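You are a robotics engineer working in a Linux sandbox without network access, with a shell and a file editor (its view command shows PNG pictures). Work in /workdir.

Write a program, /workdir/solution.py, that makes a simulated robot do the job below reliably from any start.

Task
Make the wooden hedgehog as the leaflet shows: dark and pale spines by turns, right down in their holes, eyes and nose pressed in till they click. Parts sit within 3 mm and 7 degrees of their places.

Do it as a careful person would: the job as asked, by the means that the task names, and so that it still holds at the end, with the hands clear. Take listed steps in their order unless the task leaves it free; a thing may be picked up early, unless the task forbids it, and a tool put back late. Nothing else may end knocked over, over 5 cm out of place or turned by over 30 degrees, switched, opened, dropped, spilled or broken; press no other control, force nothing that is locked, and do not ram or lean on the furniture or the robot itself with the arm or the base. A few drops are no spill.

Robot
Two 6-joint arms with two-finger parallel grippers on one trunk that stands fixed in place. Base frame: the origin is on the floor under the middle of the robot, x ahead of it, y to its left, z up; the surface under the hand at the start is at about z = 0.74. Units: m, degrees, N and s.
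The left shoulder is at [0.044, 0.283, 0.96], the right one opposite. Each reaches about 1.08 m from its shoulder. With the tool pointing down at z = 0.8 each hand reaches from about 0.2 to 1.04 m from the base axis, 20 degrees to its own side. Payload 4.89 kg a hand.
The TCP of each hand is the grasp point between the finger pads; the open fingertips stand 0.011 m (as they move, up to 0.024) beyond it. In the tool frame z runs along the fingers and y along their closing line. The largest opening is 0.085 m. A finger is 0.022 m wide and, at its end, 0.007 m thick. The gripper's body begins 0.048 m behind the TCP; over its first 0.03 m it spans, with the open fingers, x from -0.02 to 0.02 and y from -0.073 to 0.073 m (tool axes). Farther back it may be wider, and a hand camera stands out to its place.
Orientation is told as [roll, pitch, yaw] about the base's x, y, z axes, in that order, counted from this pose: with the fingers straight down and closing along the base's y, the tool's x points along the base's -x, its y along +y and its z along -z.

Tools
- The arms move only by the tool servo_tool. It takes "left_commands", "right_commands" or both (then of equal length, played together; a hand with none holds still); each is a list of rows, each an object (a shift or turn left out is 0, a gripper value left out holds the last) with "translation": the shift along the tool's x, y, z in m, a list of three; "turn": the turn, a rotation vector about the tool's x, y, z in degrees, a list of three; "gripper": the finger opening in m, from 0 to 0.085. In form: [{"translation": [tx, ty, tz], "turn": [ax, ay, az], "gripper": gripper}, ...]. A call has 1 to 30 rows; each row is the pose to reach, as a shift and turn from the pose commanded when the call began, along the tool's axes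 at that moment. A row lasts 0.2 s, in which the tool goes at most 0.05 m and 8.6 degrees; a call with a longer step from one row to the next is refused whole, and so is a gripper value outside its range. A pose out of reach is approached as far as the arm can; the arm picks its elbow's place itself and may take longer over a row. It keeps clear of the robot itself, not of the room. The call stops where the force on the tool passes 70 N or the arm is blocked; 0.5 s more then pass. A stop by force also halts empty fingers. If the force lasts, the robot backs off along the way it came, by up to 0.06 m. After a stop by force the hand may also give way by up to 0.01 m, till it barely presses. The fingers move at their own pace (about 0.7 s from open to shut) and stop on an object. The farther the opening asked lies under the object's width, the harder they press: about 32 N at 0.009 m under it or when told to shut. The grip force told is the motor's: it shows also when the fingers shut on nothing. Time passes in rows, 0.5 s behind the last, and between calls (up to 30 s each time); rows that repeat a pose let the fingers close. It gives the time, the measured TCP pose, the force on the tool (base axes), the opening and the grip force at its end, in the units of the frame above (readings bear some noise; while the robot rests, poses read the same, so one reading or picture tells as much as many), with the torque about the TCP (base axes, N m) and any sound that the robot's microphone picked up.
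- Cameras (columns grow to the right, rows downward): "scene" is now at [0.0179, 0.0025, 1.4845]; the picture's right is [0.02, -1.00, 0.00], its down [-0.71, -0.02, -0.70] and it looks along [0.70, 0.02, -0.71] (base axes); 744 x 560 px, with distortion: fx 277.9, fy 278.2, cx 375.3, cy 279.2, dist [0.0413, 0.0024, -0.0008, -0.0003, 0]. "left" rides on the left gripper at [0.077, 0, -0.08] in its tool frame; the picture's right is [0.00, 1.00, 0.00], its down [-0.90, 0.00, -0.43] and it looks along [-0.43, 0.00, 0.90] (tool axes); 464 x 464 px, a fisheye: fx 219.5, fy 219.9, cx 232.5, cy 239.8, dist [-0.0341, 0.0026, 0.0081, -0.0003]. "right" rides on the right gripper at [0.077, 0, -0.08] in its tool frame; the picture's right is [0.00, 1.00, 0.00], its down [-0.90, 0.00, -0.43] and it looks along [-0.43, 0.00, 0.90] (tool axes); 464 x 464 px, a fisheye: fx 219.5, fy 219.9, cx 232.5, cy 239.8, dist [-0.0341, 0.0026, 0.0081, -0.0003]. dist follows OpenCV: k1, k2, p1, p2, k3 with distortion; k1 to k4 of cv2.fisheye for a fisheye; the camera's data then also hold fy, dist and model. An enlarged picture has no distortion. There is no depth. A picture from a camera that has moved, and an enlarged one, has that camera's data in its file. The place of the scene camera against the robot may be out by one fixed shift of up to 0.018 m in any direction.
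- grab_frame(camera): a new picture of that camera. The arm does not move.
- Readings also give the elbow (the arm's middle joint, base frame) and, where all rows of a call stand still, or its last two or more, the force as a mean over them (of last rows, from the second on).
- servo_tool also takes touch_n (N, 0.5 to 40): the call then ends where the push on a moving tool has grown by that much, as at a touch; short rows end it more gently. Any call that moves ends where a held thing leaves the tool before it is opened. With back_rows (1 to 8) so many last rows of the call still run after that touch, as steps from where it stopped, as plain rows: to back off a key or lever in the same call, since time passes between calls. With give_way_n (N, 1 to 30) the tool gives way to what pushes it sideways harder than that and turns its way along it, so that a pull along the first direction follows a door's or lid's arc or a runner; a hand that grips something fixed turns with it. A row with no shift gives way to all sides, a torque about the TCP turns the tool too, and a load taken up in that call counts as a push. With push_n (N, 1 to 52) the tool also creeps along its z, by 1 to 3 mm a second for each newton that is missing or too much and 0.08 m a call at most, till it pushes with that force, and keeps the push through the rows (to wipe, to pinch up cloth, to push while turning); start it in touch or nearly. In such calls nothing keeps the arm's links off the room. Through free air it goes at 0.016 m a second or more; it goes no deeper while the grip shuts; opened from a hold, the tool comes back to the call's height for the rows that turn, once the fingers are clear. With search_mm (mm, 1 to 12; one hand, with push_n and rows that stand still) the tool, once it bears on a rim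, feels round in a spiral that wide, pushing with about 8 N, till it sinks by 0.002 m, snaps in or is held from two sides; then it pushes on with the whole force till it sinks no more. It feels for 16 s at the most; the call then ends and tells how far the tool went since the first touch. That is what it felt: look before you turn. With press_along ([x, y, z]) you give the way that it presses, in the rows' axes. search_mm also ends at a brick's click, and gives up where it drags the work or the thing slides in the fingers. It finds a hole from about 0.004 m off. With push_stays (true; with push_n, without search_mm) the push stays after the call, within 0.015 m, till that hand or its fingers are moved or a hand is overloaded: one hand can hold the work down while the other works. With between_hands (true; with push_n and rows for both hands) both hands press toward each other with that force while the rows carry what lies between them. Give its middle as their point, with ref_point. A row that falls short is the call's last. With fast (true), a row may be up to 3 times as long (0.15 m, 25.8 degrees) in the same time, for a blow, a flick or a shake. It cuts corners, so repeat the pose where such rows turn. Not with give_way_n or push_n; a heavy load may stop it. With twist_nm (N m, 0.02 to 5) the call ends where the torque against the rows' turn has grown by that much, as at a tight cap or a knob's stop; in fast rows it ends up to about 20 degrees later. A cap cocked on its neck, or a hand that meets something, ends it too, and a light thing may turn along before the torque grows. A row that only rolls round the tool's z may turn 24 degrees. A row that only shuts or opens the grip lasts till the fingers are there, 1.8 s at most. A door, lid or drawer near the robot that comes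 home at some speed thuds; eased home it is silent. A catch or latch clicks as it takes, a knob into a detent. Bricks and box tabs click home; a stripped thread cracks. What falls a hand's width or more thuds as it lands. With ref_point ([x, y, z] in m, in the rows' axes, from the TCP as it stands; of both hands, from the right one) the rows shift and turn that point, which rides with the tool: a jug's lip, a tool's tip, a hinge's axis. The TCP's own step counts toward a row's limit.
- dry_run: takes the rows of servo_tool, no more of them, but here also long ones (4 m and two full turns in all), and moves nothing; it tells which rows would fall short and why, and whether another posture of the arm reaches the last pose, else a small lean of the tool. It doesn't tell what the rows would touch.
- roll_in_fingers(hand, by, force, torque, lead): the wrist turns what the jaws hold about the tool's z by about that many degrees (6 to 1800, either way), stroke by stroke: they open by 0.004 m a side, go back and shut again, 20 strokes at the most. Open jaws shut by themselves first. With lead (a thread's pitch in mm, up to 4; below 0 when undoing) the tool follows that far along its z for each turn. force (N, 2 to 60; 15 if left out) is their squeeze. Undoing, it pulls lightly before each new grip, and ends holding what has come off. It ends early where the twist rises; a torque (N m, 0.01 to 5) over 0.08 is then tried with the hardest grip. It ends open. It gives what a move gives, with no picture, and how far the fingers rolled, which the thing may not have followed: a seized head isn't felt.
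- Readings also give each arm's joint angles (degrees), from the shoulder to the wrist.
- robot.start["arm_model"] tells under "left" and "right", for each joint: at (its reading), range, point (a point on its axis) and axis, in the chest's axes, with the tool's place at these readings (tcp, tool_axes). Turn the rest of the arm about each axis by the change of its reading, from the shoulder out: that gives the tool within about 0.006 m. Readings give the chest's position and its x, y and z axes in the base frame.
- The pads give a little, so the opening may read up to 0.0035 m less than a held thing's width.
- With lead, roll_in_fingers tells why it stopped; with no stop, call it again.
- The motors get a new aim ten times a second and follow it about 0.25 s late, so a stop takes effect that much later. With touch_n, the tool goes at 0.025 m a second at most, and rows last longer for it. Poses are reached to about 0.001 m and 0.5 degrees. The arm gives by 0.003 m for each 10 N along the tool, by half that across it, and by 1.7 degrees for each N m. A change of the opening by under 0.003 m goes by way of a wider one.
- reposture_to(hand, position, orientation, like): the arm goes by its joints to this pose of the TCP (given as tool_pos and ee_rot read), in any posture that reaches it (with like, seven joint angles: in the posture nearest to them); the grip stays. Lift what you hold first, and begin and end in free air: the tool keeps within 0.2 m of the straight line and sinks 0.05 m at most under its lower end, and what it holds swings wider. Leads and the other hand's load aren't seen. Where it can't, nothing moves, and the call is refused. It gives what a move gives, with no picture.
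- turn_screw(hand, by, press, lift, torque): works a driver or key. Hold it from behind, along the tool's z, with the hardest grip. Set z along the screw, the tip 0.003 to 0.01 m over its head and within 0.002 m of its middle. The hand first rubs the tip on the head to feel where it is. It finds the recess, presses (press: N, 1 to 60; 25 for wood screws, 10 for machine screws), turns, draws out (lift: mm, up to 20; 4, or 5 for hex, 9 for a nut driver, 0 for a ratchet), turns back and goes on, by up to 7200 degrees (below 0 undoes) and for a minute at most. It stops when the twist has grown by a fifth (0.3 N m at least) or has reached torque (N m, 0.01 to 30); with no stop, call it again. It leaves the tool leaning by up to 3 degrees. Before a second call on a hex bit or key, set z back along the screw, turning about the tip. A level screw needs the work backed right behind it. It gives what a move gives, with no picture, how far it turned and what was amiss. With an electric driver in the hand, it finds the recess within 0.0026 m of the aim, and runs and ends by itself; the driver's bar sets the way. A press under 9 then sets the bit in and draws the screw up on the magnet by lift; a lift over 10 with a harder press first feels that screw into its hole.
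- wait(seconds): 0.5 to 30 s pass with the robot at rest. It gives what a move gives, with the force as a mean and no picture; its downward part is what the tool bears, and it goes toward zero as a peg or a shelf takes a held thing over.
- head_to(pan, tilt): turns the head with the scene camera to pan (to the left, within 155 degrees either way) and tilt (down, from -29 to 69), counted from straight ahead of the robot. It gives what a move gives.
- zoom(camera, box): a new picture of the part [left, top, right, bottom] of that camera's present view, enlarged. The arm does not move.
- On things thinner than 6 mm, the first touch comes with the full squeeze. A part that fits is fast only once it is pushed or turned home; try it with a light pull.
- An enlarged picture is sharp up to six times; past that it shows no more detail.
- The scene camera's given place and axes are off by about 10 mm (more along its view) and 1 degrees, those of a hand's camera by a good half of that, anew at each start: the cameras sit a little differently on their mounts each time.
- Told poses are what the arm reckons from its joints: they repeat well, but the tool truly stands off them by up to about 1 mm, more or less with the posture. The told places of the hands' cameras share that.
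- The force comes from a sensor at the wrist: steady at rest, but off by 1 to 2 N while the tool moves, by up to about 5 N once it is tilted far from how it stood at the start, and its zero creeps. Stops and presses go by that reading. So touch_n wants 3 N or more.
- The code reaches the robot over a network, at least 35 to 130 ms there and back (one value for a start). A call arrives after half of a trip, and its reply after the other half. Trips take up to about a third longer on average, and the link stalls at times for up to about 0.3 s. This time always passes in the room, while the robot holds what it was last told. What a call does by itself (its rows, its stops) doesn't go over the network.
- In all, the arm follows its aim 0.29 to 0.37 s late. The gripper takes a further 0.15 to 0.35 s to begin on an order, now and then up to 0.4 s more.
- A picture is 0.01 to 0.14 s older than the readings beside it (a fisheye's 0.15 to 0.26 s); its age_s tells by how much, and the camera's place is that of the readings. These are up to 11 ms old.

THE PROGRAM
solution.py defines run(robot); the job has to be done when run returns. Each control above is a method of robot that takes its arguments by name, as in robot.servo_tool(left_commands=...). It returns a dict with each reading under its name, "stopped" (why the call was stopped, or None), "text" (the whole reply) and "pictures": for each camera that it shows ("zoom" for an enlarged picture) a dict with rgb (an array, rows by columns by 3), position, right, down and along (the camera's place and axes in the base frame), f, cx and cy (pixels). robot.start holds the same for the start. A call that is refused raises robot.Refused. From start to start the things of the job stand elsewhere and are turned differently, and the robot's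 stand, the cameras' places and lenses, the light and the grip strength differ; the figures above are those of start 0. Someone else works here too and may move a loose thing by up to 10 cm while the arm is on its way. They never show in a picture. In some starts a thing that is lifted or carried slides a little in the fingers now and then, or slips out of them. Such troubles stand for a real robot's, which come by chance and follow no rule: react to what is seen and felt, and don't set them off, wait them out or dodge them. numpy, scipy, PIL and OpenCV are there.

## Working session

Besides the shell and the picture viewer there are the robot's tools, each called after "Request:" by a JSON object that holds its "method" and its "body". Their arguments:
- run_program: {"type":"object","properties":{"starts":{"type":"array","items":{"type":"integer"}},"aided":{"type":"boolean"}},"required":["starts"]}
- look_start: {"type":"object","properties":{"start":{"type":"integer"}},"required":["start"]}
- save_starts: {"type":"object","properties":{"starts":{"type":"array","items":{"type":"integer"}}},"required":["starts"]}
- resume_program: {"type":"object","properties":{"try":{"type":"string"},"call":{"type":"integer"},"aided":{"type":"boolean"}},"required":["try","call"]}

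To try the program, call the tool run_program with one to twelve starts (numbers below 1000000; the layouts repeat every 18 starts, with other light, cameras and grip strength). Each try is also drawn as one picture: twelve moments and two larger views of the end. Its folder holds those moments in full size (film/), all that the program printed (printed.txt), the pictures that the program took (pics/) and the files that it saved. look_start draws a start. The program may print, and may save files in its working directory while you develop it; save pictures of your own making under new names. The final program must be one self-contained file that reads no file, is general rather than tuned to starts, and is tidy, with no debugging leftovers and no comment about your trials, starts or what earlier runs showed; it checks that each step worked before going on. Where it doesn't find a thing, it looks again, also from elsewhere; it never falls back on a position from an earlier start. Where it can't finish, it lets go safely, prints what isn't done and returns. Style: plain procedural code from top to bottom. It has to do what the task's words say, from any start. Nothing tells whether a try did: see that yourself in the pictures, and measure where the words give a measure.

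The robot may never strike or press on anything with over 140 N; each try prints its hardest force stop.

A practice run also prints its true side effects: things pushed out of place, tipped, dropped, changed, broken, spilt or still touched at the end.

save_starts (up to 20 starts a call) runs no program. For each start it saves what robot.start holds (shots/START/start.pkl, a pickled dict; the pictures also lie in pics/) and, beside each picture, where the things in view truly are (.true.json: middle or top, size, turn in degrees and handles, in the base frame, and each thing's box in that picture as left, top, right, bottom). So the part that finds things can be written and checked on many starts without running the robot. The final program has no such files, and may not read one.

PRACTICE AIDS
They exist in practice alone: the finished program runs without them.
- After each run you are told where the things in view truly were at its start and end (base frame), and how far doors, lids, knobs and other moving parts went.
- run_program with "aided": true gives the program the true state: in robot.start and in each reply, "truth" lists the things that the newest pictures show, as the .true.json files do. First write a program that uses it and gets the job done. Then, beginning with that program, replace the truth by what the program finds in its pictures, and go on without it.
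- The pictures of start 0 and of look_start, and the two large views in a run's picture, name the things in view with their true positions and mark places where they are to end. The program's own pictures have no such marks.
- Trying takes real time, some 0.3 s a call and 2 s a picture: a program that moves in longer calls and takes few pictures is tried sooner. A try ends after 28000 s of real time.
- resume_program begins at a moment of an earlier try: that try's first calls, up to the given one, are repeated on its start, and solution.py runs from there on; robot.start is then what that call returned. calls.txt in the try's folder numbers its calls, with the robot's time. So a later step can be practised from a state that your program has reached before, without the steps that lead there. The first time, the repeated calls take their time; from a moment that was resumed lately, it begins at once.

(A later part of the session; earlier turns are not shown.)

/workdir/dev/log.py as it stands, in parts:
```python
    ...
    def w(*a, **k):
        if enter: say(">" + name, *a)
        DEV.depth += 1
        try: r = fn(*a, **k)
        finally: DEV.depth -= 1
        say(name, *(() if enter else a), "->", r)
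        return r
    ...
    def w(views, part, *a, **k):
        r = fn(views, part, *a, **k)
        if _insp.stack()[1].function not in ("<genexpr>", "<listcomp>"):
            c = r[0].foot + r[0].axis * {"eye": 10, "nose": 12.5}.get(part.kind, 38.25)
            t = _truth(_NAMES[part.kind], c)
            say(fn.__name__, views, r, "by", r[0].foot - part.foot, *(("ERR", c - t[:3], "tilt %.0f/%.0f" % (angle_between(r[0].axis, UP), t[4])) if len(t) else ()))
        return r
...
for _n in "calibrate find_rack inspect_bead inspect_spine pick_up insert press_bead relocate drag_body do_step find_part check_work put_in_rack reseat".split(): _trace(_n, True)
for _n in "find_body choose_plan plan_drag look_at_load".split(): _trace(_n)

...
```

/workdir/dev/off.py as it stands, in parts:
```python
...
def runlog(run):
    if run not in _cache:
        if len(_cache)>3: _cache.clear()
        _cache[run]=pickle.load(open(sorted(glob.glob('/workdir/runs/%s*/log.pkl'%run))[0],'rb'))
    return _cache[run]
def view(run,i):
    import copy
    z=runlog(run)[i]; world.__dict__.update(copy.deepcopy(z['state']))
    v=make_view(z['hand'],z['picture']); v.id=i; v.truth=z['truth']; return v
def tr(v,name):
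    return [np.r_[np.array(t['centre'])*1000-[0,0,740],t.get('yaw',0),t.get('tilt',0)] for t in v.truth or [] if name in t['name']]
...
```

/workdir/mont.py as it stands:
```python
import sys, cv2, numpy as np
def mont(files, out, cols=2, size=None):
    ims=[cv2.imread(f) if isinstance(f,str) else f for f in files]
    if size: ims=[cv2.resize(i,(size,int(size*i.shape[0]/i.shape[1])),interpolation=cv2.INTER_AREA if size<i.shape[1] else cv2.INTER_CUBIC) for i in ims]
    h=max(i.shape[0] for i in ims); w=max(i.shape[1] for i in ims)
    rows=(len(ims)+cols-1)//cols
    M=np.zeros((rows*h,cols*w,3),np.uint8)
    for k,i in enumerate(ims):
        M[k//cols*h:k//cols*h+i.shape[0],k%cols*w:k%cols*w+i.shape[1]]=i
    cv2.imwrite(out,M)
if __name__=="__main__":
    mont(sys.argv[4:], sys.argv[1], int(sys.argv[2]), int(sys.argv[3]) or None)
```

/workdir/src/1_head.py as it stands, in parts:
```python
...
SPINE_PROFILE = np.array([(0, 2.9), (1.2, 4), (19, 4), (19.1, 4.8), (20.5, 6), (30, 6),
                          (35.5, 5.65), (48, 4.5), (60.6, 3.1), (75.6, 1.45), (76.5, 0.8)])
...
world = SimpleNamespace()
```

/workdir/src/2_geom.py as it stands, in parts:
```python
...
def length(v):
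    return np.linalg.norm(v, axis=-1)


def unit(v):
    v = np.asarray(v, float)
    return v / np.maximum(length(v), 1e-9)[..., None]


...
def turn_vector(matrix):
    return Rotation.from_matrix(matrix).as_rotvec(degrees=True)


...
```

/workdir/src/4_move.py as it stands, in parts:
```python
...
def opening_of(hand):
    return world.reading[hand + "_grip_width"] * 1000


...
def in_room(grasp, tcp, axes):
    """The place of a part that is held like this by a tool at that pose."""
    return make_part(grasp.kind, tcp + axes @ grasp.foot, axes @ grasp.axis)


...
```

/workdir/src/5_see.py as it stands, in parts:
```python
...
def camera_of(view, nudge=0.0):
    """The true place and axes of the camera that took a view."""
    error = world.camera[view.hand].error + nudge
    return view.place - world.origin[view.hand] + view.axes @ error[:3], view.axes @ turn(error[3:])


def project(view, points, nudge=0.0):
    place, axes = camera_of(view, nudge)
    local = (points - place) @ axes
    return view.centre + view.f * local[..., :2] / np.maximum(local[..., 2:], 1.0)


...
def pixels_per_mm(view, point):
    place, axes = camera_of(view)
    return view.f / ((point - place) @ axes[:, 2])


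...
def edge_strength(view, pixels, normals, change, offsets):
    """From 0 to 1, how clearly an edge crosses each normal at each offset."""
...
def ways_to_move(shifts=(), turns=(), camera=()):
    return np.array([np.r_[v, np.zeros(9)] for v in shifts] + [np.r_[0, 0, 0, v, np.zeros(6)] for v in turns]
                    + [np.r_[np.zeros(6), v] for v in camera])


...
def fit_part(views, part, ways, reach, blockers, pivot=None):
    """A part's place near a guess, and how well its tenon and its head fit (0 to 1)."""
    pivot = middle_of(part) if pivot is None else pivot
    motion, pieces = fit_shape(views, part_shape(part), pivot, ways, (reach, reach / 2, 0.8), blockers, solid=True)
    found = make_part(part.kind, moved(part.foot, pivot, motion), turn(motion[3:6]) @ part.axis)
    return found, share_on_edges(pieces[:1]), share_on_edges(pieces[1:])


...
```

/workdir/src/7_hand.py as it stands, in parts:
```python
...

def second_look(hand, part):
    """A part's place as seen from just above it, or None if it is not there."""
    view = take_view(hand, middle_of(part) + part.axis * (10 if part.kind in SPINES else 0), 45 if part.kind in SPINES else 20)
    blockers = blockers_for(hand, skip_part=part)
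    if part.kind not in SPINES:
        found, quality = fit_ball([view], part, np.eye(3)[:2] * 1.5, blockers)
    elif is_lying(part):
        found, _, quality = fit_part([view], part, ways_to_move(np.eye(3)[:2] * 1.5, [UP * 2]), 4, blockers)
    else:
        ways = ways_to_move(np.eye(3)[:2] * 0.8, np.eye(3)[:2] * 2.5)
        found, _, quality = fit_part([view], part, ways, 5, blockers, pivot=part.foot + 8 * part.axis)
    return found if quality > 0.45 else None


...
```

```bash
cd /workdir && cat > /tmp/t4.py <<'E'
exec(open('dev/off.py').read())
L=runlog('011_start4'); P0=SPINE_PROFILE.copy()
d=[]
for i,z in enumerate(L[:60:3]):
    v=view('011_start4',i*3); c=world.camera[v.hand]
    if v.hand=='left': d.append(np.r_[(v.place-world.origin[v.hand]-v.tool[0])@v.tool[1],turn_vector(c.axes.T@v.tool[1].T@v.axes)])
print('mount from pictures',np.mean(d,0),np.std(d,0))
# measured edge offsets along the profile, from the rack views and held views
rows=[]
for i,z in enumerate(L):
    if z['tag'] not in('second_look','look_at_load') or i<42: continue
    v=view('011_start4',i)
    if z['tag']=='second_look':
        p=min(world.parts,key=lambda p:length(p.foot[:2]-v.tool[0][:2]))
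        f,a,b=fit_part([v],p,ways_to_move(np.eye(3)[:2]*.8,np.eye(3)[:2]*.2),4,np.zeros((0,4)))
    else:
        p=in_room(world.held[v.hand],*v.tool); x,y,zz=v.tool[1].T
        if opening_of(v.hand)<11.9: continue
        f,a,b=fit_part([v],p,ways_to_move([x*.3,y*.5,zz*.1],[x*3,y*1]),4,np.zeros((0,4)))
    eye=camera_of(v)[0]; side=unit(np.cross(f.axis,f.foot-eye)); row=[]
    for s in (3,8,22,25,28,31,35,40,45,50,55,60,65,70,74):
        r=np.interp(s,*P0.T); w=[]
        for sg in(-1,1):
            q=f.foot+f.axis*s+side*sg*r; px=project(v,q); n=unit(project(v,q+side*sg)-px); off=np.arange(-5,5.1,.1)
            e=edge_strength(v,px[None],n[None],None,off[::3])[0]
            w.append(off[::3][e.argmax()]/pixels_per_mm(v,q) if e.max()>.25 else np.nan)
        row.append(np.mean(w))
    rows.append([z['tag']=='second_look']+row)
rows=np.array(rows)
for k in(1,0): print(k,np.nanmedian(rows[rows[:,0]==k,1:],0))
for dr in (0,.06,.12,.18):
    SPINE_PROFILE[:,1]=P0[:,1]-dr; E=[]
    for i,z in enumerate(L):
        if z['tag']!='look_at_load' or i<42: continue
        v=view('011_start4',i); p=in_room(world.held[v.hand],*v.tool); x,y,zz=v.tool[1].T
        f,a,b=fit_part([v],p,ways_to_move([x,y*.5,p.axis*2.5],[x*2.5,y*2.5]),4,np.zeros((0,4)))
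        c=f.foot+f.axis*38.25; t=min(tr(v,'spine'),key=lambda t:length(t[:3]-c)); E.append(np.r_[(c-t[:3])@v.tool[1],a,b])
    print(dr,np.mean(E,0),np.std(E,0))
E
python3 /tmp/t4.py; grep -h "fit_ball (v[0-9]*,v" runs/011*/log.txt | cut -c1-150
```

```text
mount from pictures [ 77.35   0.05 -79.97   0.03   0.04   0.06] [0.27 0.39 0.17 0.06 0.06 0.04]
1 [-0.75  0.49 -0.14 -0.1  -0.1  -0.01  0.04  0.01 -0.07 -0.11 -0.09 -0.03 -0.06 -0.01  0.03]
0 [-0.09  0.1   0.16 -0.53 -0.58 -0.5  -0.36 -0.19 -0.16 -0.09 -0.04 -0.03 -0.03  0.02  0.01]
0 [-0.88 -0.32  0.7   0.87  0.9 ] [0.87 0.71 0.82 0.05 0.09]
0.06 [-0.56 -0.33  0.12  0.88  0.91] [0.5  0.71 0.9  0.03 0.09]
0.12 [-0.06 -0.35 -0.53  0.88  0.92] [0.43 0.71 0.9  0.02 0.09]
0.18 [ 0.38 -0.37 -1.15  0.89  0.92] [0.61 0.7  0.83 0.01 0.09]
  70   fit_ball (v15,v16) (nose[716.0 -85.3 16.9][0.0 0.0],0.95) by [0.3 -0.0 -0.2] ERR [-0.0 -0.3 0.4] tilt 0/0
  78   fit_ball (v17,v18) (eye[646.3 173.0 13.5][0.0 0.0],0.68) by [-0.3 -0.2 -1.9] ERR [0.3 1.0 -0.5] tilt 0/0
  88   fit_ball (v19,v20) (eye[679.1 -157.5 3.7][0.0 0.0],0.00) by [0.0 0.0 0.0] ERR [33.1 -329.5 -10.3] tilt 0/0
  96   fit_ball (v21,v22) (eye[601.3 195.1 13.8][0.0 0.0],0.92) by [0.6 -0.2 -1.0] ERR [0.3 1.1 -0.2] tilt 0/0
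  67   fit_ball (v15,v16) (nose[648.1 -138.8 16.2][0.0 0.0],0.82) by [0.1 0.0 -0.2] ERR [1.1 -0.8 -0.3] tilt 0/0
  75   fit_ball (v17,v18) (eye[613.5 242.0 13.7][0.0 0.0],0.90) by [0.8 -0.2 -1.8] ERR [-0.5 0.0 -0.3] tilt 0/0
  79   fit_ball (v19,v20) (eye[647.6 147.4 13.4][0.0 0.0],0.70) by [-0.4 -0.0 -1.6] ERR [-0.4 0.4 -0.6] tilt 0/0
```

```bash
cd /workdir && ls && wc -l src/* && cat src/1_head.py src/2_geom.py
```

```text
__pycache__
build.sh
dev
lm.py
mont.py
pics
runs
shots
solution.py
src
start0
   82 src/1_head.py
  188 src/2_geom.py
   90 src/3_plan.py
  105 src/4_move.py
  303 src/5_see.py
  266 src/6_find.py
  205 src/7_hand.py
  117 src/8_body.py
   28 src/9_run.py
 1384 total
"""Builds the wooden hedgehog: eyes, nose, then the spines row by row from the front.

Lengths are in mm and angles in degrees. Places are in base axes, with z counted from the mat.
A part's place is its foot (the end that goes into a hole) and its axis (from the foot outward).
"""
import heapq
from types import SimpleNamespace

import cv2
import numpy as np
from scipy.ndimage import gaussian_filter1d
from scipy.optimize import least_squares
from scipy.spatial.transform import Rotation

# ---------------------------------------------------------------- the robot

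HANDS = ("left", "right")
SIDE = {"left": 1, "right": -1}
OTHER = {"left": "right", "right": "left"}
UP = np.array([0.0, 0.0, 1.0])
FINGERS_DOWN = np.diag([-1.0, 1.0, -1.0])
TABLE_HEIGHT = 740.0
ARM_ROOT = np.array([60.0, 420.0, 220.0])
ARM_LENGTH, ARM_OFFSET, WRIST_OFFSET, HAND_LENGTH = 817.0, 134.0, 100.0, 241.7
FINGERTIP = 24.6
WIDE_OPEN = 85.0
CALIBRATION_VIEWS = [(330, -20, 0, 20), (200, 70, 28, 22), (170, -20, -20, 12), (180, -110, 28, 26)]
SURVEY_SPOTS = [(780.0, 120.0), (760.0, -20.0), (720.0, 260.0)]
PARKING = np.array([560.0, 380.0, 270.0])

# ---------------------------------------------------------------- the kit

# The body is the hull of two ellipsoids (centre, half axes); its snout points along its -x.
BODY_LUMPS = np.array([[[22.07, 0, 14.11], [59.96, 49.92, 45.41]],
                       [[-67.78, 0, 13.83], [13.41, 13.16, 12.39]]])

# The leaflet's steps: the part, the middle of its hole's rim, the hole's lean back and sideways.
STEPS = [
    ("eye", (-38.38, 12.59, 34.74), 0, 0),
    ("eye", (-38.38, -12.59, 34.74), 0, 0),
    ("nose", (-68.43, 0, 24.01), 0, 0),
    ("pale", (-2.03, 0, 54.78), -12.1, 0),
    ("dark", (-0.92, 22.48, 49.71), -12.1, 14.4),
    ("dark", (-0.92, -22.48, 49.71), -12.1, -14.4),
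    ("dark", (20.9, 0, 58.64), 1.5, 0),
    ("pale", (20.69, 25.93, 51.88), 1.5, 15.8),
    ("pale", (20.69, -25.93, 51.88), 1.5, -15.8),
    ("pale", (43.75, 0, 55.4), 14.8, 0),
    ("dark", (42.01, 25.14, 49.12), 14.8, 16.2),
    ("dark", (42.01, -25.14, 49.12), 14.8, -16.2),
    ("dark", (63.52, 0, 45.46), 27.4, 0),
    ("pale", (61.22, 20.41, 41.55), 27.4, 15.5),
    ("pale", (61.22, -20.41, 41.55), 27.4, -15.5),
]

NOSE_STEP = 2

# A spine's radius along its length, from the foot.
SPINE_PROFILE = np.array([(0, 2.9), (1.2, 4), (19, 4), (19.1, 4.8), (20.5, 6), (30, 6),
                          (35.5, 5.65), (48, 4.5), (60.6, 3.1), (75.6, 1.45), (76.5, 0.8)])
SPINE_LENGTH = 76.5
SPINES = ("dark", "pale")
STEM_RADIUS = 3.0
RADIUS = {"eye": 6.0, "nose": 8.0, "dark": 6.0, "pale": 6.0}
DARK_RADIUS = {"eye": 5.5, "nose": 7.7}  # a glass bead's very rim mirrors what is behind it
THICKEST_AT = {"eye": 14.0, "nose": 17.0, "dark": 28.0, "pale": 28.0}
HOLE_RADIUS = {"eye": 3.2, "nose": 3.2, "dark": 4.13, "pale": 4.13}
HOLE_DEPTH = {"eye": 11.5, "nose": 11.5, "dark": 13.6, "pale": 13.6}
CLEAR_RISE = {"eye": 35.0, "nose": 35.0, "dark": 82.0, "pale": 82.0}
BEAD_ENTRY = 4.5

RACK_HALF = np.array([85.0, 42.0])
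RACK_HEIGHT = 20.0
RACK_SLOTS = [(x, y, 4.0) for x in (-18.5, 23.5, 65.5) for y in (-20.0, 20.0)]
CLUTTER_HEIGHT = 85.0
MAP_PITCH = 4
MAP_XS, MAP_YS = np.arange(480, 1100, MAP_PITCH), np.arange(-560, 560, MAP_PITCH)

# What the program knows at the moment; run() fills it.
world = SimpleNamespace()


# ---------------------------------------------------------------- geometry

def length(v):
    return np.linalg.norm(v, axis=-1)


def unit(v):
    v = np.asarray(v, float)
    return v / np.maximum(length(v), 1e-9)[..., None]


def turn(vector):
    return Rotation.from_rotvec(np.array(vector, float), degrees=True).as_matrix()


def turn_vector(matrix):
    return Rotation.from_matrix(matrix).as_rotvec(degrees=True)


def angle_between(a, b):
    return np.degrees(np.arctan2(length(np.cross(a, b)), np.sum(a * b, axis=-1)))


def swing(a, b):
    """The smallest turn that takes direction a to direction b."""
    return turn(unit(np.cross(a, b)) * angle_between(a, b)[..., None])


def wrap(angle):
    return (angle + 180) % 360 - 180


def ring(axis, count):
    """Directions all round an axis."""
    first = unit(np.cross(axis, [0, 1, 0] if abs(axis[1]) < 0.9 else [1, 0, 0]))
    angles = np.arange(count)[:, None] * 2 * np.pi / count
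    return np.cos(angles) * first + np.sin(angles) * np.cross(axis, first)


def grid(*axes):
    return np.stack(np.meshgrid(*axes, indexing="ij"), -1).reshape(-1, len(axes)).astype(float)


def placed(pose, points):
    """Points of a thing that stands at pose = (x, y, z, yaw), in base axes."""
    return pose[:3] + np.asarray(points, float) @ turn(UP * pose[3]).T


def tool_axes(yaw, pitch=0.0):
    return turn(UP * yaw) @ turn([0, pitch, 0]) @ FINGERS_DOWN


def wrist_yaw(hand, axes):
    """How far the tool is rolled about its own z, counted within the wrist's range."""
    upright = axes @ FINGERS_DOWN
    yaw = np.degrees(np.arctan2(upright[..., 1, 0] - upright[..., 0, 1],
                                upright[..., 0, 0] + upright[..., 1, 1]))
    return wrap(yaw + 20 * SIDE[hand]) - 20 * SIDE[hand]


def spare_reach(hand, tcp, axes):
    """How much farther the arm could stretch at these poses; below zero where it cannot go."""
    side = SIDE[hand]
    wrist = tcp - axes[..., 2] * HAND_LENGTH - ARM_ROOT * [1, side, 1]
    heading = (np.arctan2(wrist[..., 1], wrist[..., 0])
               + side * np.arcsin(ARM_OFFSET / np.maximum(length(wrist[..., :2]), ARM_OFFSET)))
    across = np.stack([-np.sin(heading), np.cos(heading), 0 * heading], -1)
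    link = unit(np.cross(axes[..., 2], across))
    spare = ARM_LENGTH - length(wrist + side * ARM_OFFSET * across - WRIST_OFFSET * link)
    roll = angle_between(link, -axes[..., 0])
    bend = abs(angle_between(across, axes[..., 2]) - 90)
    twist = abs(wrist_yaw(hand, axes) + 20 * side)
    return np.where((roll < 155) & (twist < 150) & (bend < 62), spare, -100.0)


def hole_place(step, body):
    """The rim's middle and the axis of a step's hole."""
    _, rim, back, sideways = STEPS[step]
    axis = unit([np.tan(np.radians(back)), np.tan(np.radians(sideways)), 1])
    return placed(body, rim), turn(UP * body[3]) @ axis


def make_part(kind, foot, axis):
    return SimpleNamespace(kind=kind, foot=np.array(foot, float), axis=unit(axis))


def middle_of(part):
    return part.foot + part.axis * THICKEST_AT[part.kind]


def seated_part(step, body):
    kind = STEPS[step][0]
    rim, axis = hole_place(step, body)
    return make_part(kind, rim - axis * HOLE_DEPTH[kind], axis)


def body_extreme(normals):
    """The body's outermost point in each direction, in its own axes."""
    back, snout = (centre + normals * half ** 2 / length(normals * half)[..., None]
                   for centre, half in BODY_LUMPS)
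    return np.where(np.sum((back - snout) * normals, -1, keepdims=True) > 0, back, snout)


def body_skin():
    """Points all over the body's upper side, in its own axes."""
    count = np.arange(260)
    height = (count + 0.5) / len(count)
    flat = np.sqrt(1 - height ** 2)
    dome = np.c_[flat * np.cos(count * 2.4), flat * np.sin(count * 2.4), height]
    points = [BODY_LUMPS[0, 0] + dome * BODY_LUMPS[0, 1], BODY_LUMPS[1, 0] + dome[::9] * BODY_LUMPS[1, 1]]
    arch = np.linspace(0, np.pi, 13)
    normals = np.c_[np.full(13, -0.43), np.cos(arch), np.sin(arch)]
    back, snout = (centre + normals * half ** 2 / length(normals * half)[:, None] for centre, half in BODY_LUMPS)
    points += [back + (snout - back) * share for share in np.linspace(0.1, 0.9, 10)]
    return np.concatenate(points)


def balls(points, radius):
    return np.c_[points, np.broadcast_to(radius, len(points))]


def part_balls(part):
    if part.kind in SPINES:
        stations = np.linspace(4, SPINE_LENGTH - 1.5, 16)
        radii = np.interp(stations, *SPINE_PROFILE.T)
    else:
        stations = np.array([STEM_RADIUS, THICKEST_AT[part.kind]])
        radii = [STEM_RADIUS, RADIUS[part.kind]]
    return balls(part.foot + stations[:, None] * part.axis, radii)


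def rack_balls(rack):
    top = grid(np.linspace(-1, 1, 25), np.linspace(-1, 1, 13), [1]) * [*RACK_HALF, RACK_HEIGHT]
    return balls(placed(rack, top), 1.0)


def body_balls(body, steps):
    return np.concatenate([balls(placed(body, body_skin()), 0.5)]
                          + [part_balls(seated_part(step, body)) for step in steps])


def surroundings(without=None):
    """Everything on the mat but the hedgehog, as balls (x, y, z, radius)."""
    return np.concatenate([world.clutter] + [rack_balls(rack) for rack in world.racks]
                          + [part_balls(part) for part in world.parts if part is not without])


def obstacles(without=None, without_step=None):
    if world.body is None:
        return surroundings(without)
    steps = [step for step in world.filled if step != without_step]
    return np.concatenate([surroundings(without), body_balls(world.body, steps)])


def gripper_boxes(opening):
    """The hand as boxes (x, |y| and z ranges in tool axes), for fingers that open this far."""
    half = opening / 2
    tip = FINGERTIP - 55.5 + np.sqrt(55.5 ** 2 - (half - 5) ** 2)
    return np.array([
        [(-11, 11), (half - 5, half + 7.5), (tip - 38, min(tip + 1, FINGERTIP))],
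        [(-7.5, 7.5), (half - 5, half + 14), (tip - 42, tip - 5.5)],
        [(-14, 14), (0, half + 19), (-50, tip - 39)],
        [(-14, 14), (0, half + 35), (-50, tip - 44)],
        [(-19.5, 19.5), (0, half + 15), (-70, tip - 48)],
        [(-14, 14), (0, half + 44), (-70, tip - 54)],
        [(-20, 20), (0, 73), (-100, -45)],
        [(-42, 42), (0, 45), (-150, -85)],
        [(52, 103), (0, 24), (-125, -75)],
        [(-60, -30), (0, 24), (-128, -77)],
        [(-52, 52), (0, 52), (-300, -150)],
    ], np.float32)


def clearance(tcp, axes, opening, things):
    """The hand's least distance from the things and the mat, for each of many poses."""
    boxes = gripper_boxes(opening)
    corners = np.concatenate([grid(x, (-y[1], y[1]), z) for x, y, z in boxes])
    corners = tcp[:, None] + corners @ axes.transpose(0, 2, 1)
    least = corners[..., 2].min(1) * 3
    things = things[length(things[:, None, :2] - tcp[::4, :2]).min(1) < 200]
    if len(things):
        x, y, z = ((things[:, :3] - tcp[:, None]) @ axes).astype(np.float32).transpose(2, 0, 1).copy()
        for box in boxes:
            squares = sum((v - np.clip(v, low, high)) ** 2 for v, (low, high) in zip((x, abs(y), z), box))
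            least = np.minimum(least, (np.sqrt(squares) - things[:, 3].astype(np.float32)).min(1))
    return least
```

```bash
cd /workdir && cat src/3_plan.py src/4_move.py
```

```text
# ---------------------------------------------------------------- choosing grasps

def make_grasp(kind, lean, offset, bite):
    """A part as it lies in the tool's axes: its foot leans toward the hand camera by `lean`,
    and its thickest place is `offset` off the pads' middle and `bite` within their tips."""
    axis = -np.array([np.sin(np.radians(lean)), 0, np.cos(np.radians(lean))])
    return make_part(kind, [offset, 0, FINGERTIP - bite] - axis * THICKEST_AT[kind], axis)


def poses_round(grasp, place):
    """Tool poses, all round the part's axis, that bring a part held like this to that place."""
    level = unit(np.cross(UP, place.axis)) if place.axis[2] < 0.999 else np.array([0.0, 1.0, 0.0])
    closing = unit(np.cross(grasp.axis, np.cross([0, 1, 0], grasp.axis)))
    first = (np.c_[place.axis, level, np.cross(place.axis, level)]
             @ np.c_[grasp.axis, closing, np.cross(grasp.axis, closing)].T)
    axes = turn(np.arange(0, 360, 5)[:, None] * place.axis) @ first
    return place.foot - axes @ grasp.foot, axes


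def way_out(place):
    """Standing parts are drawn out along their axis, lying ones are lifted."""
    return place.axis if place.axis[2] > 0.7 else UP


def best_pose(hand, grasp, place, opening, things):
    """The best of those poses, with its merit; a merit below zero means that none will do."""
    tcp, axes = poses_round(grasp, place)
    out = way_out(place)
    spare = np.minimum(spare_reach(hand, tcp, axes), spare_reach(hand, tcp + CLEAR_RISE[place.kind] * out, axes))
    tilt = angle_between(axes[:, :, 2], -UP)
    usable = (spare > 6) & (tilt < 58)
    if out is UP:
        usable &= abs(axes[:, 2, 1]) < 0.2
    if not usable.any():
        return SimpleNamespace(merit=-100.0, room=-100.0)
    tcp, axes, spare, tilt = tcp[usable], axes[usable], spare[usable], tilt[usable]
    room = np.minimum(clearance(tcp, axes, opening, things), clearance(tcp + 18 * out, axes, opening, things))
    comfort = (np.minimum(spare, 40) / 20 - tilt / 40
               - (abs(wrist_yaw(hand, axes) + 20 * SIDE[hand]) / 100) ** 2)
    merit = np.where(room > 0.5, 16 + comfort - 10 * np.exp(-np.maximum(room - 0.5, 0) / 2), room - 1)
    best = merit.argmax()
    return SimpleNamespace(tcp=tcp[best], axes=axes[best], merit=merit[best], room=room[best], spare=spare[best])


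def is_lying(part):
    return part.axis[2] < 0.7


def pick_opening(kind):
    return 2 * RADIUS[kind] + 10


def release_opening(kind):
    return 2 * RADIUS[kind] + 4.5


def entry_place(step):
    """Where a part is let go: a spine right down in its hole, a bead with its stem begun."""
    part = seated_part(step, world.body)
    if part.kind not in SPINES:
        part.foot += UP * (HOLE_DEPTH[part.kind] - BEAD_ENTRY)
    return part


def grasps_for(part):
    """Ways to hold a part so that it can be stood up, each with what speaks against it."""
    if is_lying(part):
        leans = (35, 42, 50, 58) if part.kind in SPINES else (22, 28, 34, 40)
        return [(make_grasp(part.kind, lean, -7.5, 3.5), 0.0) for lean in leans]
    offsets, bites = ((-5, 0, 5), (2.5, 0)) if part.kind in SPINES else ((-7, 0, 7), (4.5, 3))
    return [(make_grasp(part.kind, lean, offset, bite), abs(lean - 5) / 20 + abs(offset) / 10 - bite / 5)
            for lean in (0, 10, 20, 30) for offset in offsets for bite in bites]


def choose_plan(parts, target):
    """The best part, hand, grasp and picking pose for bringing one of the parts to a place."""
    best = None
    for part in parts:
        things = obstacles(part)
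        for hand in HANDS:
            for grasp, drawback in grasps_for(part):
                put = best_pose(hand, grasp, target, release_opening(part.kind), things)
                if put.merit > 0:
                    pick = best_pose(hand, grasp, part, pick_opening(part.kind), things)
                    merit = put.merit + pick.merit - drawback
                    if pick.merit > 0 and (best is None or merit > best.merit):
                        best = SimpleNamespace(part=part, hand=hand, grasp=grasp, axes=pick.axes, merit=merit)
    return best


# ---------------------------------------------------------------- moving

def tool_pose(hand):
    tcp = np.array(world.reading[hand + "_tool_pos"]) * 1000 - world.origin[hand]
    axes = Rotation.from_euler("xyz", world.reading[hand + "_ee_rot"], degrees=True).as_matrix()
    return tcp, axes @ FINGERS_DOWN


def opening_of(hand):
    return world.reading[hand + "_grip_width"] * 1000


def servo(hand, rows, **options):
    """Plays rows, and tells why they were stopped, if they were."""
    world.reading = world.robot.servo_tool(**{hand + "_commands": rows}, **options)
    heard = [line for line in world.reading["text"].splitlines() if line.startswith("heard")]
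    world.clicks += any("snap" in line or "click" in line for line in heard)
    return world.reading["stopped"]


def set_fingers(hand, opening):
    servo(hand, [{"gripper": opening / 1000}])


def poses_between(hand, start, end, step):
    """Evenly spaced poses up to the end; the wrist rolls the way that its range allows."""
    yaws = [wrist_yaw(hand, axes) for _, axes in (start, end)]
    tilts = [turn_vector(swing(-UP, axes[:, 2])) for _, axes in (start, end)]
    angle = abs(yaws[1] - yaws[0]) + length(tilts[1] - tilts[0])
    count = int(max(length(end[0] - start[0]) / step, angle / 8)) + 1
    return [(start[0] + (end[0] - start[0]) * share,
             turn(tilts[0] + (tilts[1] - tilts[0]) * share) @ tool_axes(yaws[0] + (yaws[1] - yaws[0]) * share))
            for share in np.arange(1, count + 1) / count]


def move(hand, stops, step=40.0, opening=None, touch=None):
    """Goes through poses (tcp, axes), and tells why it was stopped, if it was."""
    path = [tool_pose(hand)]
    for stop in stops:
        path += poses_between(hand, path[-1], stop, step)
    path = path[1:] + ([] if touch else path[-1:])
    options = {"touch_n": touch} if touch else {}
    fingers = {} if opening is None else {"gripper": opening / 1000}
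    while path:
        tcp, axes = tool_pose(hand)
        lead_in = poses_between(hand, (tcp, axes), path[0], 45.0)
        if len(lead_in) > 4:
            return "the arm fell short"
        rows = [{"translation": ((place - tcp) @ axes / 1000).tolist(),
                 "turn": turn_vector(axes.T @ aim).tolist(), **fingers} for place, aim in lead_in + path[1:19]]
        stopped = servo(hand, rows, **options)
        if stopped:
            return stopped
        path = path[19:]
    return None


def shift(hand, by, **options):
    tcp, axes = tool_pose(hand)
    return move(hand, [(tcp + by, axes)], **options)


def in_room(grasp, tcp, axes):
    """The place of a part that is held like this by a tool at that pose."""
    return make_part(grasp.kind, tcp + axes @ grasp.foot, axes @ grasp.axis)


def in_tool(part, tcp, axes):
    return make_part(part.kind, (part.foot - tcp) @ axes, part.axis @ axes)


def room_along(hand, start, end, opening, things):
    """The least distance that the hand and its load keep from the things on a straight way."""
    tcp, axes = map(np.array, zip(start, *poses_between(hand, start, end, 12.0)))
    room = clearance(tcp, axes, opening, things).min()
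    if world.held[hand]:
        load = part_balls(world.held[hand])[:8:2]
        places = (tcp[:, None] + load[:, :3] @ axes.transpose(0, 2, 1)).reshape(-1, 1, 3)
        room = min(room, (length(places - things[:, :3]) - things[:, 3]).min(initial=99) - 7)
    return room


def travel(hand, tcp, axes, opening=None, then=()):
    """Goes to a pose over whatever is in the way, and on through the poses of `then`."""
    if length(tcp - parking_place(hand)) > 1:
        park(OTHER[hand])
    here, here_axes = tool_pose(hand)
    things = obstacles()
    widest = max(opening_of(hand), opening or 0)
    for height in np.arange(min(here[2], tcp[2], 250), 270, 15):
        way = [(np.r_[here[:2], max(here[2], height)], here_axes), (np.r_[tcp[:2], max(tcp[2], height)], axes)]
        if room_along(hand, *way, widest, things) > 12:
            break
    return move(hand, way + [(tcp, axes), *then], opening=opening)


def parking_place(hand):
    return PARKING * [1, SIDE[hand], 1]


def park(hand):
    if length(tool_pose(hand)[0] - parking_place(hand)) > 30:
        travel(hand, parking_place(hand), FINGERS_DOWN)
```

```bash
cd /workdir && cat src/5_see.py
```

```text
# ---------------------------------------------------------------- pictures

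def read_mount(hand):
    """Where the hand's camera is said to sit on the tool."""
    lens = world.robot.start["pictures"][hand]
    tcp, axes = tool_pose(hand)
    place = (np.array(lens["position"]) * 1000 - world.origin[hand] - tcp) @ axes
    return SimpleNamespace(lens=lens, place=place, axes=axes.T @ np.c_[lens["right"], lens["down"], lens["along"]],
                           error=np.zeros(6), mat_hue=-0.2)


def camera_of(view, nudge=0.0):
    """The true place and axes of the camera that took a view."""
    error = world.camera[view.hand].error + nudge
    return view.place - world.origin[view.hand] + view.axes @ error[:3], view.axes @ turn(error[3:])


def project(view, points, nudge=0.0):
    place, axes = camera_of(view, nudge)
    local = (points - place) @ axes
    return view.centre + view.f * local[..., :2] / np.maximum(local[..., 2:], 1.0)


def ray_through(view, pixel):
    place, axes = camera_of(view)
    return place, unit(axes @ np.r_[(pixel - view.centre) / view.f, 1])


def pixels_per_mm(view, point):
    place, axes = camera_of(view)
    return view.f / ((point - place) @ axes[:, 2])


def look_up(image, pixels, outside=0):
    column, row = np.moveaxis(np.rint(pixels).astype(int), -1, 0)
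    inside = (column >= 0) & (row >= 0) & (column < image.shape[1]) & (row < image.shape[0])
    return np.where(inside, image[row * inside, column * inside], outside)


def make_view(hand, picture):
    """A picture with its camera, its colours told against the mat's, and where the fingers hide it."""
    view = SimpleNamespace(hand=hand, tool=tool_pose(hand), f=picture["f"],
                           centre=np.array([picture["cx"], picture["cy"]]),
                           place=np.array(picture["position"]) * 1000,
                           axes=np.c_[picture["right"], picture["down"], picture["along"]],
                           rgb=cv2.GaussianBlur(picture["rgb"].astype(np.float32), (0, 0), 0.8))
    red, green, blue = np.log(view.rgb + 8).transpose(2, 0, 1)
    greenish = (2 * green - red - blue > 0.25) & (green > blue)
    if greenish.mean() > 0.1:
        world.camera[hand].mat_hue = np.median((red - green)[greenish])
    view.warmth = red - green - world.camera[hand].mat_hue
    view.light = green
    view.clear = np.zeros(green.shape, np.uint8)
    view.clear[2:-2, 2:-2] = 1
    half = opening_of(hand) / 2
    for x, y, z in gripper_boxes(2 * half)[:7]:
        for side in (-1, 1):
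            corners = view.tool[0] + grid(x, [side * (half - 0.8), side * (y[1] + 1)], z) @ view.tool[1].T
            cv2.fillConvexPoly(view.clear, cv2.convexHull(project(view, corners).astype(np.int32)), 0)
    return view


def take_view(hand, centre, radius):
    """An enlarged picture of what lies within a radius of a point."""
    camera = world.camera[hand]
    tcp, axes = tool_pose(hand)
    sight = centre - tcp - axes @ camera.place
    local = (sight + radius * ring(unit(sight), 16)) @ axes @ camera.axes - camera.error[:3]
    angle = np.radians(angle_between(local, UP))[:, None]
    angle = angle * np.polyval([*camera.lens["dist"][::-1], 1], angle ** 2)
    rim = [camera.lens["cx"], camera.lens["cy"]] + camera.lens["f"] * angle * unit(local[:, :2])
    size = camera.lens["rgb"].shape[0]
    half = int(np.clip(np.ptp(rim, axis=0).max() / 2, 39, 0.4 * size))
    column, row = (int(v) for v in np.clip((rim.min(0) + rim.max(0)) / 2, half, size - half))
    reply = world.robot.zoom(camera=hand, box=[column - half, row - half, column + half, row + half])
    return make_view(hand, reply["pictures"]["zoom"])


def look_at(hand, point, radius, distance, yaw=0.0, pitch=0.0, bearing=15.0, opening=WIDE_OPEN):
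    """Brings the camera to see a point `bearing` off the fingers' direction, and takes a view."""
    sight = np.array([-np.sin(np.radians(bearing)), 0, np.cos(np.radians(bearing))])
    outward = unit(np.cross(point - ARM_ROOT * [1, SIDE[hand], 1], UP))
    for lean in range(0, 50, 5):
        axes = turn(outward * lean) @ tool_axes(yaw, pitch)
        tcp = point - axes @ (sight * distance + world.camera[hand].place)
        while clearance(tcp[None], axes[None], WIDE_OPEN, obstacles())[0] < 15:
            tcp = tcp - axes @ sight * 15
        if spare_reach(hand, tcp, axes) > 15:
            break
    travel(hand, tcp, axes, opening=None if world.held[hand] else opening)
    return take_view(hand, point, radius)


# ---------------------------------------------------------------- fitting shapes to pictures
# A shape is a list of convex pieces. Each is a cloud of points, with the change of colour
# that is expected outward across its outline (None for any change).

FROM_WOOD_TO_MAT = np.array([-2.0, 2.0, 0.0])
OUT_OF_A_HOLE = np.array([1.0, 0.0, 0.0])
OFF_A_BEAD = np.array([0.0, 1.0, 0.0])


def contour(pixels, cloud, spacing):
    """Points of a convex cloud along its outline in a picture, and the outline's normals there."""
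    order = cv2.convexHull(pixels.astype(np.float32), returnPoints=False)[:, 0]
    following = np.roll(order, -1)
    sides = pixels[following] - pixels[order]
    run = np.r_[0, np.cumsum(length(sides))]
    stations = np.linspace(0, run[-1], int(np.clip(run[-1] / spacing, 20, 160)), endpoint=False)
    side = np.searchsorted(run, stations, "right") - 1
    share = ((stations - run[side]) / length(sides)[side])[:, None]
    points = cloud[order[side]] * (1 - share) + cloud[following[side]] * share
    return points, unit(sides[side])[:, ::-1] * [1, -1]


def hidden(view, points, blockers):
    """Which points lie behind one of these balls."""
    place = camera_of(view)[0]
    towards = blockers[:, :3] - place
    along = unit(points - place) @ towards.T
    near = length(towards) ** 2 - along ** 2 < (blockers[:, 3] + 1) ** 2
    return (near & (along < length(points - place)[:, None] + 3)).any(1)


def edge_strength(view, pixels, normals, change, offsets):
    """From 0 to 1, how clearly an edge crosses each normal at each offset."""
    places = pixels[:, None] + normals[:, None] * offsets[:, None]
    beside = (normals[:, ::-1] * [1.5, -1.5])[:, None]
    colours = sum(cv2.remap(view.rgb, (places + k * beside).astype(np.float32), None, cv2.INTER_CUBIC,
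                            borderMode=cv2.BORDER_REPLICATE) for k in (-1, 0, 1)) / 3
    level = gaussian_filter1d(colours.mean(2), 8, axis=1)[..., None] + 25
    slope = np.gradient(colours, offsets, axis=1) / level
    if change is None:
        slope = length(slope * 2 - slope.mean(2, keepdims=True) * 1.5)
    else:
        slope = np.maximum(slope @ change, 0)
    peak = np.zeros(slope.shape, bool)
    peak[:, 1:-1] = (slope[:, 1:-1] > slope[:, :-2]) & (slope[:, 1:-1] >= slope[:, 2:])
    return peak * np.clip((slope - 0.008) / (slope + 0.02), 0, 1)


def best_amounts(strength, offsets, rates, drift):
    """How much of each way to move lays most outline points on edges.

    A point moves by rates @ amounts; drift is what has been used of each way already."""
    chance = np.random.default_rng(0)
    count, ways = rates.shape
    amounts = np.zeros(ways)
    width = offsets[-1] / 2
    while width > 0.7:
        blur = np.exp(-0.5 * ((offsets[:, None] - offsets) / max(width / 4, 0.8)) ** 2).astype(np.float32)
        reward = np.pad(np.sqrt(strength ** 2 @ blur ** 2), ((0, 0), (1, 1)))
        spread = np.linalg.inv(np.eye(ways) + rates.T @ rates / (count * width ** 2))
        trials = amounts + chance.multivariate_normal(np.zeros(ways), spread, 1200) * np.linspace(0, 1.3, 1200)[:, None] ** 0.4
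        columns = np.clip(np.rint((trials @ rates.T - offsets[0]) / (offsets[1] - offsets[0])) + 1, 0, len(offsets) + 1)
        scores = reward[np.arange(count), columns.astype(int)].sum(1) - 0.5 * length(trials + drift) ** 2
        amounts = trials[scores.argmax()]
        width *= 0.6
    for width in (1.5, 1.2, 1.0, 0.8, 0.8, 0.8):
        pull = strength * np.exp(-0.5 * ((offsets - (rates @ amounts)[:, None]) / width) ** 2)
        weight = pull.sum(1) / (pull.sum(1) + 0.2)
        aims = pull @ offsets / (pull.sum(1) + 1e-9)
        amounts = np.linalg.solve(rates.T * weight @ rates + 2 * np.eye(ways), rates.T @ (weight * aims) - 2 * drift)
    on_edge = (strength * (abs(offsets - (rates @ amounts)[:, None]) < 1.5)).max(1)
    return amounts, np.minimum(on_edge / 0.4, 1)


def moved(points, pivot, motion):
    return pivot + motion[:3] + (points - pivot) @ turn(motion[3:6]).T


def fit_shape(views, shape, pivot, ways, reaches, blockers, solid=False):
    """Moves a shape till its outline lies on the views' edges.

    Each row of `ways` is a likely motion: a shift, a turn about the pivot and a nudge of the camera.
    Gives the motion, and for each piece how well the points of its visible outline lie on edges."""
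    amounts = np.zeros(len(ways))
    for reach in reaches:
        reach = max(4, round(reach * max(pixels_per_mm(view, pivot) for view in views)))
        offsets = np.arange(-reach, reach + 0.1, 0.5)
        motion = amounts @ ways
        strengths, rates, owners = [], [], []
        for view in views:
            flat = [project(view, moved(cloud, pivot, motion), motion[6:]) for cloud, _ in shape]
            for index, (cloud, change) in enumerate(shape):
                points, normals = contour(flat[index], cloud, 4)
                pixels, *others = (project(view, moved(points, pivot, m), m[6:]) for m in [motion, *(motion + ways / 50)])
                seen = (look_up(view.clear, pixels) > 0) & ~hidden(view, moved(points, pivot, motion), blockers)
                if solid:
                    hull = cv2.convexHull(flat[1 - index].astype(np.float32))
                    seen &= [cv2.pointPolygonTest(hull, tuple(pixel), True) < -1 for pixel in pixels]
                strengths.append(edge_strength(view, pixels, normals, change, offsets)[seen])
                rates.append(50 * np.sum((others - pixels) * normals, axis=2).T[seen])
                owners += [index] * seen.sum()
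        if len(owners) < 10:
            return amounts @ ways, [np.zeros(0)] * len(shape)
        step, on_edge = best_amounts(np.concatenate(strengths), offsets, np.concatenate(rates), amounts)
        amounts = amounts + step
    return amounts @ ways, [on_edge[np.equal(owners, index)] for index in range(len(shape))]


def share_on_edges(pieces):
    points = np.concatenate(pieces)
    return points.sum() / (len(points) + 3)


def ways_to_move(shifts=(), turns=(), camera=()):
    return np.array([np.r_[v, np.zeros(9)] for v in shifts] + [np.r_[0, 0, 0, v, np.zeros(6)] for v in turns]
                    + [np.r_[np.zeros(6), v] for v in camera])


def globe(count):
    height = np.linspace(-1, 1, count)
    angle = np.arange(count) * np.pi * (3 - np.sqrt(5))
    return np.c_[np.sqrt(1 - height ** 2) * np.cos(angle), np.sqrt(1 - height ** 2) * np.sin(angle), height]


def body_cloud():
    cloud = np.concatenate([centre + globe(count) * half for (centre, half), count in zip(BODY_LUMPS, (5000, 1000))])
    return cloud[cloud[:, 2] > 0]


def rack_cloud():
    return grid((-1, 1), (-1, 1), (0, 1)) * [*RACK_HALF, RACK_HEIGHT]


def body_shape(body):
    shape = [(placed(body, body_cloud()), FROM_WOOD_TO_MAT)]
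    for step, (kind, *_) in enumerate(STEPS):
        if step not in world.filled:
            rim, axis = hole_place(step, body)
            shape.append((rim + HOLE_RADIUS[kind] * ring(axis, 48), OUT_OF_A_HOLE))
    return shape


def part_shape(part):
    """The tenon or stem, and the head."""
    def turned(profile):
        return np.concatenate([part.foot + part.axis * station + radius * ring(part.axis, 36)
                               for station, radius in profile])
    if part.kind in SPINES:
        return [(turned(SPINE_PROFILE[:3]), None), (turned(SPINE_PROFILE[3:]), None)]
    return [(turned([(0, STEM_RADIUS - 0.5), (0.5, STEM_RADIUS), (10, STEM_RADIUS)]), None),
            (middle_of(part) + DARK_RADIUS[part.kind] * globe(1000), OFF_A_BEAD)]


def blockers_for(hand, skip_step=None, skip_part=None, load=True):
    """The parts that may hide something from a hand's camera, as balls."""
    parts = [seated_part(step, world.body) for step in world.filled if step != skip_step]
    parts += [part for part in world.parts if part is not skip_part]
    if load and world.held[hand]:
        parts.append(in_room(world.held[hand], *tool_pose(hand)))
    return np.concatenate([np.zeros((0, 4))] + [part_balls(part) for part in parts])


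def fit_body(views, body, slack, height_slack=0.7, camera=()):
    """The body's pose near a guess, how well it fits (0 to 1), and the nudge that the camera wants."""
    pivot = placed(body, [10, 0, 40])
    ways = ways_to_move(np.diag([slack, slack, height_slack]), [UP * slack], camera)
    motion, pieces = fit_shape(views, body_shape(body), pivot, ways, (2 * slack, 1.2, 0.6), blockers_for(views[0].hand))
    return np.r_[moved(body[:3], pivot, motion), body[3] + motion[5]], share_on_edges(pieces), motion[6:]


def fit_part(views, part, ways, reach, blockers, pivot=None):
    """A part's place near a guess, and how well its tenon and its head fit (0 to 1)."""
    pivot = middle_of(part) if pivot is None else pivot
    motion, pieces = fit_shape(views, part_shape(part), pivot, ways, (reach, reach / 2, 0.8), blockers, solid=True)
    found = make_part(part.kind, moved(part.foot, pivot, motion), turn(motion[3:6]) @ part.axis)
    return found, share_on_edges(pieces[:1]), share_on_edges(pieces[1:])


def fit_ball(views, bead, shifts, blockers):
    """A bead's place near a guess, told by its ball alone, and how well that fits (0 to 1)."""
    reaches = (2 * length(shifts).max(), 1.5, 0.8)
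    motion, pieces = fit_shape(views, part_shape(bead)[1:], bead.foot, ways_to_move(shifts), reaches, blockers)
    return make_part(bead.kind, bead.foot + motion[:3], bead.axis), share_on_edges(pieces)


def search_on_mat(view, cloud, warmth, centre, span, yaws):
    """Where a wooden thing of this shape and warmth lies with mat all round it, and how well (0 to 1)."""
    wood = np.exp(-0.5 * ((view.warmth - warmth) / 0.17) ** 2)
    mat = np.clip((0.3 - view.warmth) / 0.2, 0, 1)
    inner, outer = (np.where(view.clear, image, 0.5) for image in (wood, 0.7 * mat + 0.3 * (1 - wood)))
    best = (-1.0, None)
    for pitch in (9.0, 3.0, 1.0):
        steps = np.arange(-span, span + 0.1, pitch)
        shifts = grid(steps, steps, [0])[:, None]
        best = (-1.0, None)
        for yaw in yaws:
            points = placed(np.r_[centre[:2], 0, yaw], cloud)
            scale = pixels_per_mm(view, points.mean(0))
            points, normals = contour(project(view, points), points, 12 * scale)
            pixels = project(view, points + shifts)
            margin = normals * scale * (2 + pitch / 2)
            inside = (look_up(inner, pixels - margin, 0.4).mean(1)
                      + look_up(inner, (pixels + pixels.mean(1, keepdims=True)) / 2, 0.4).mean(1)) / 2
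            scores = inside * look_up(outer, pixels + margin, 0.4).mean(1)
            if scores.max() > best[0]:
                best = (scores.max(), np.r_[centre[:2] + shifts[scores.argmax(), 0, :2], 0, yaw])
        centre, span, yaws = best[1], 4 * pitch / 3, best[1][3] + np.arange(-3, 4) * pitch / 2
    return best[1], best[0]
```

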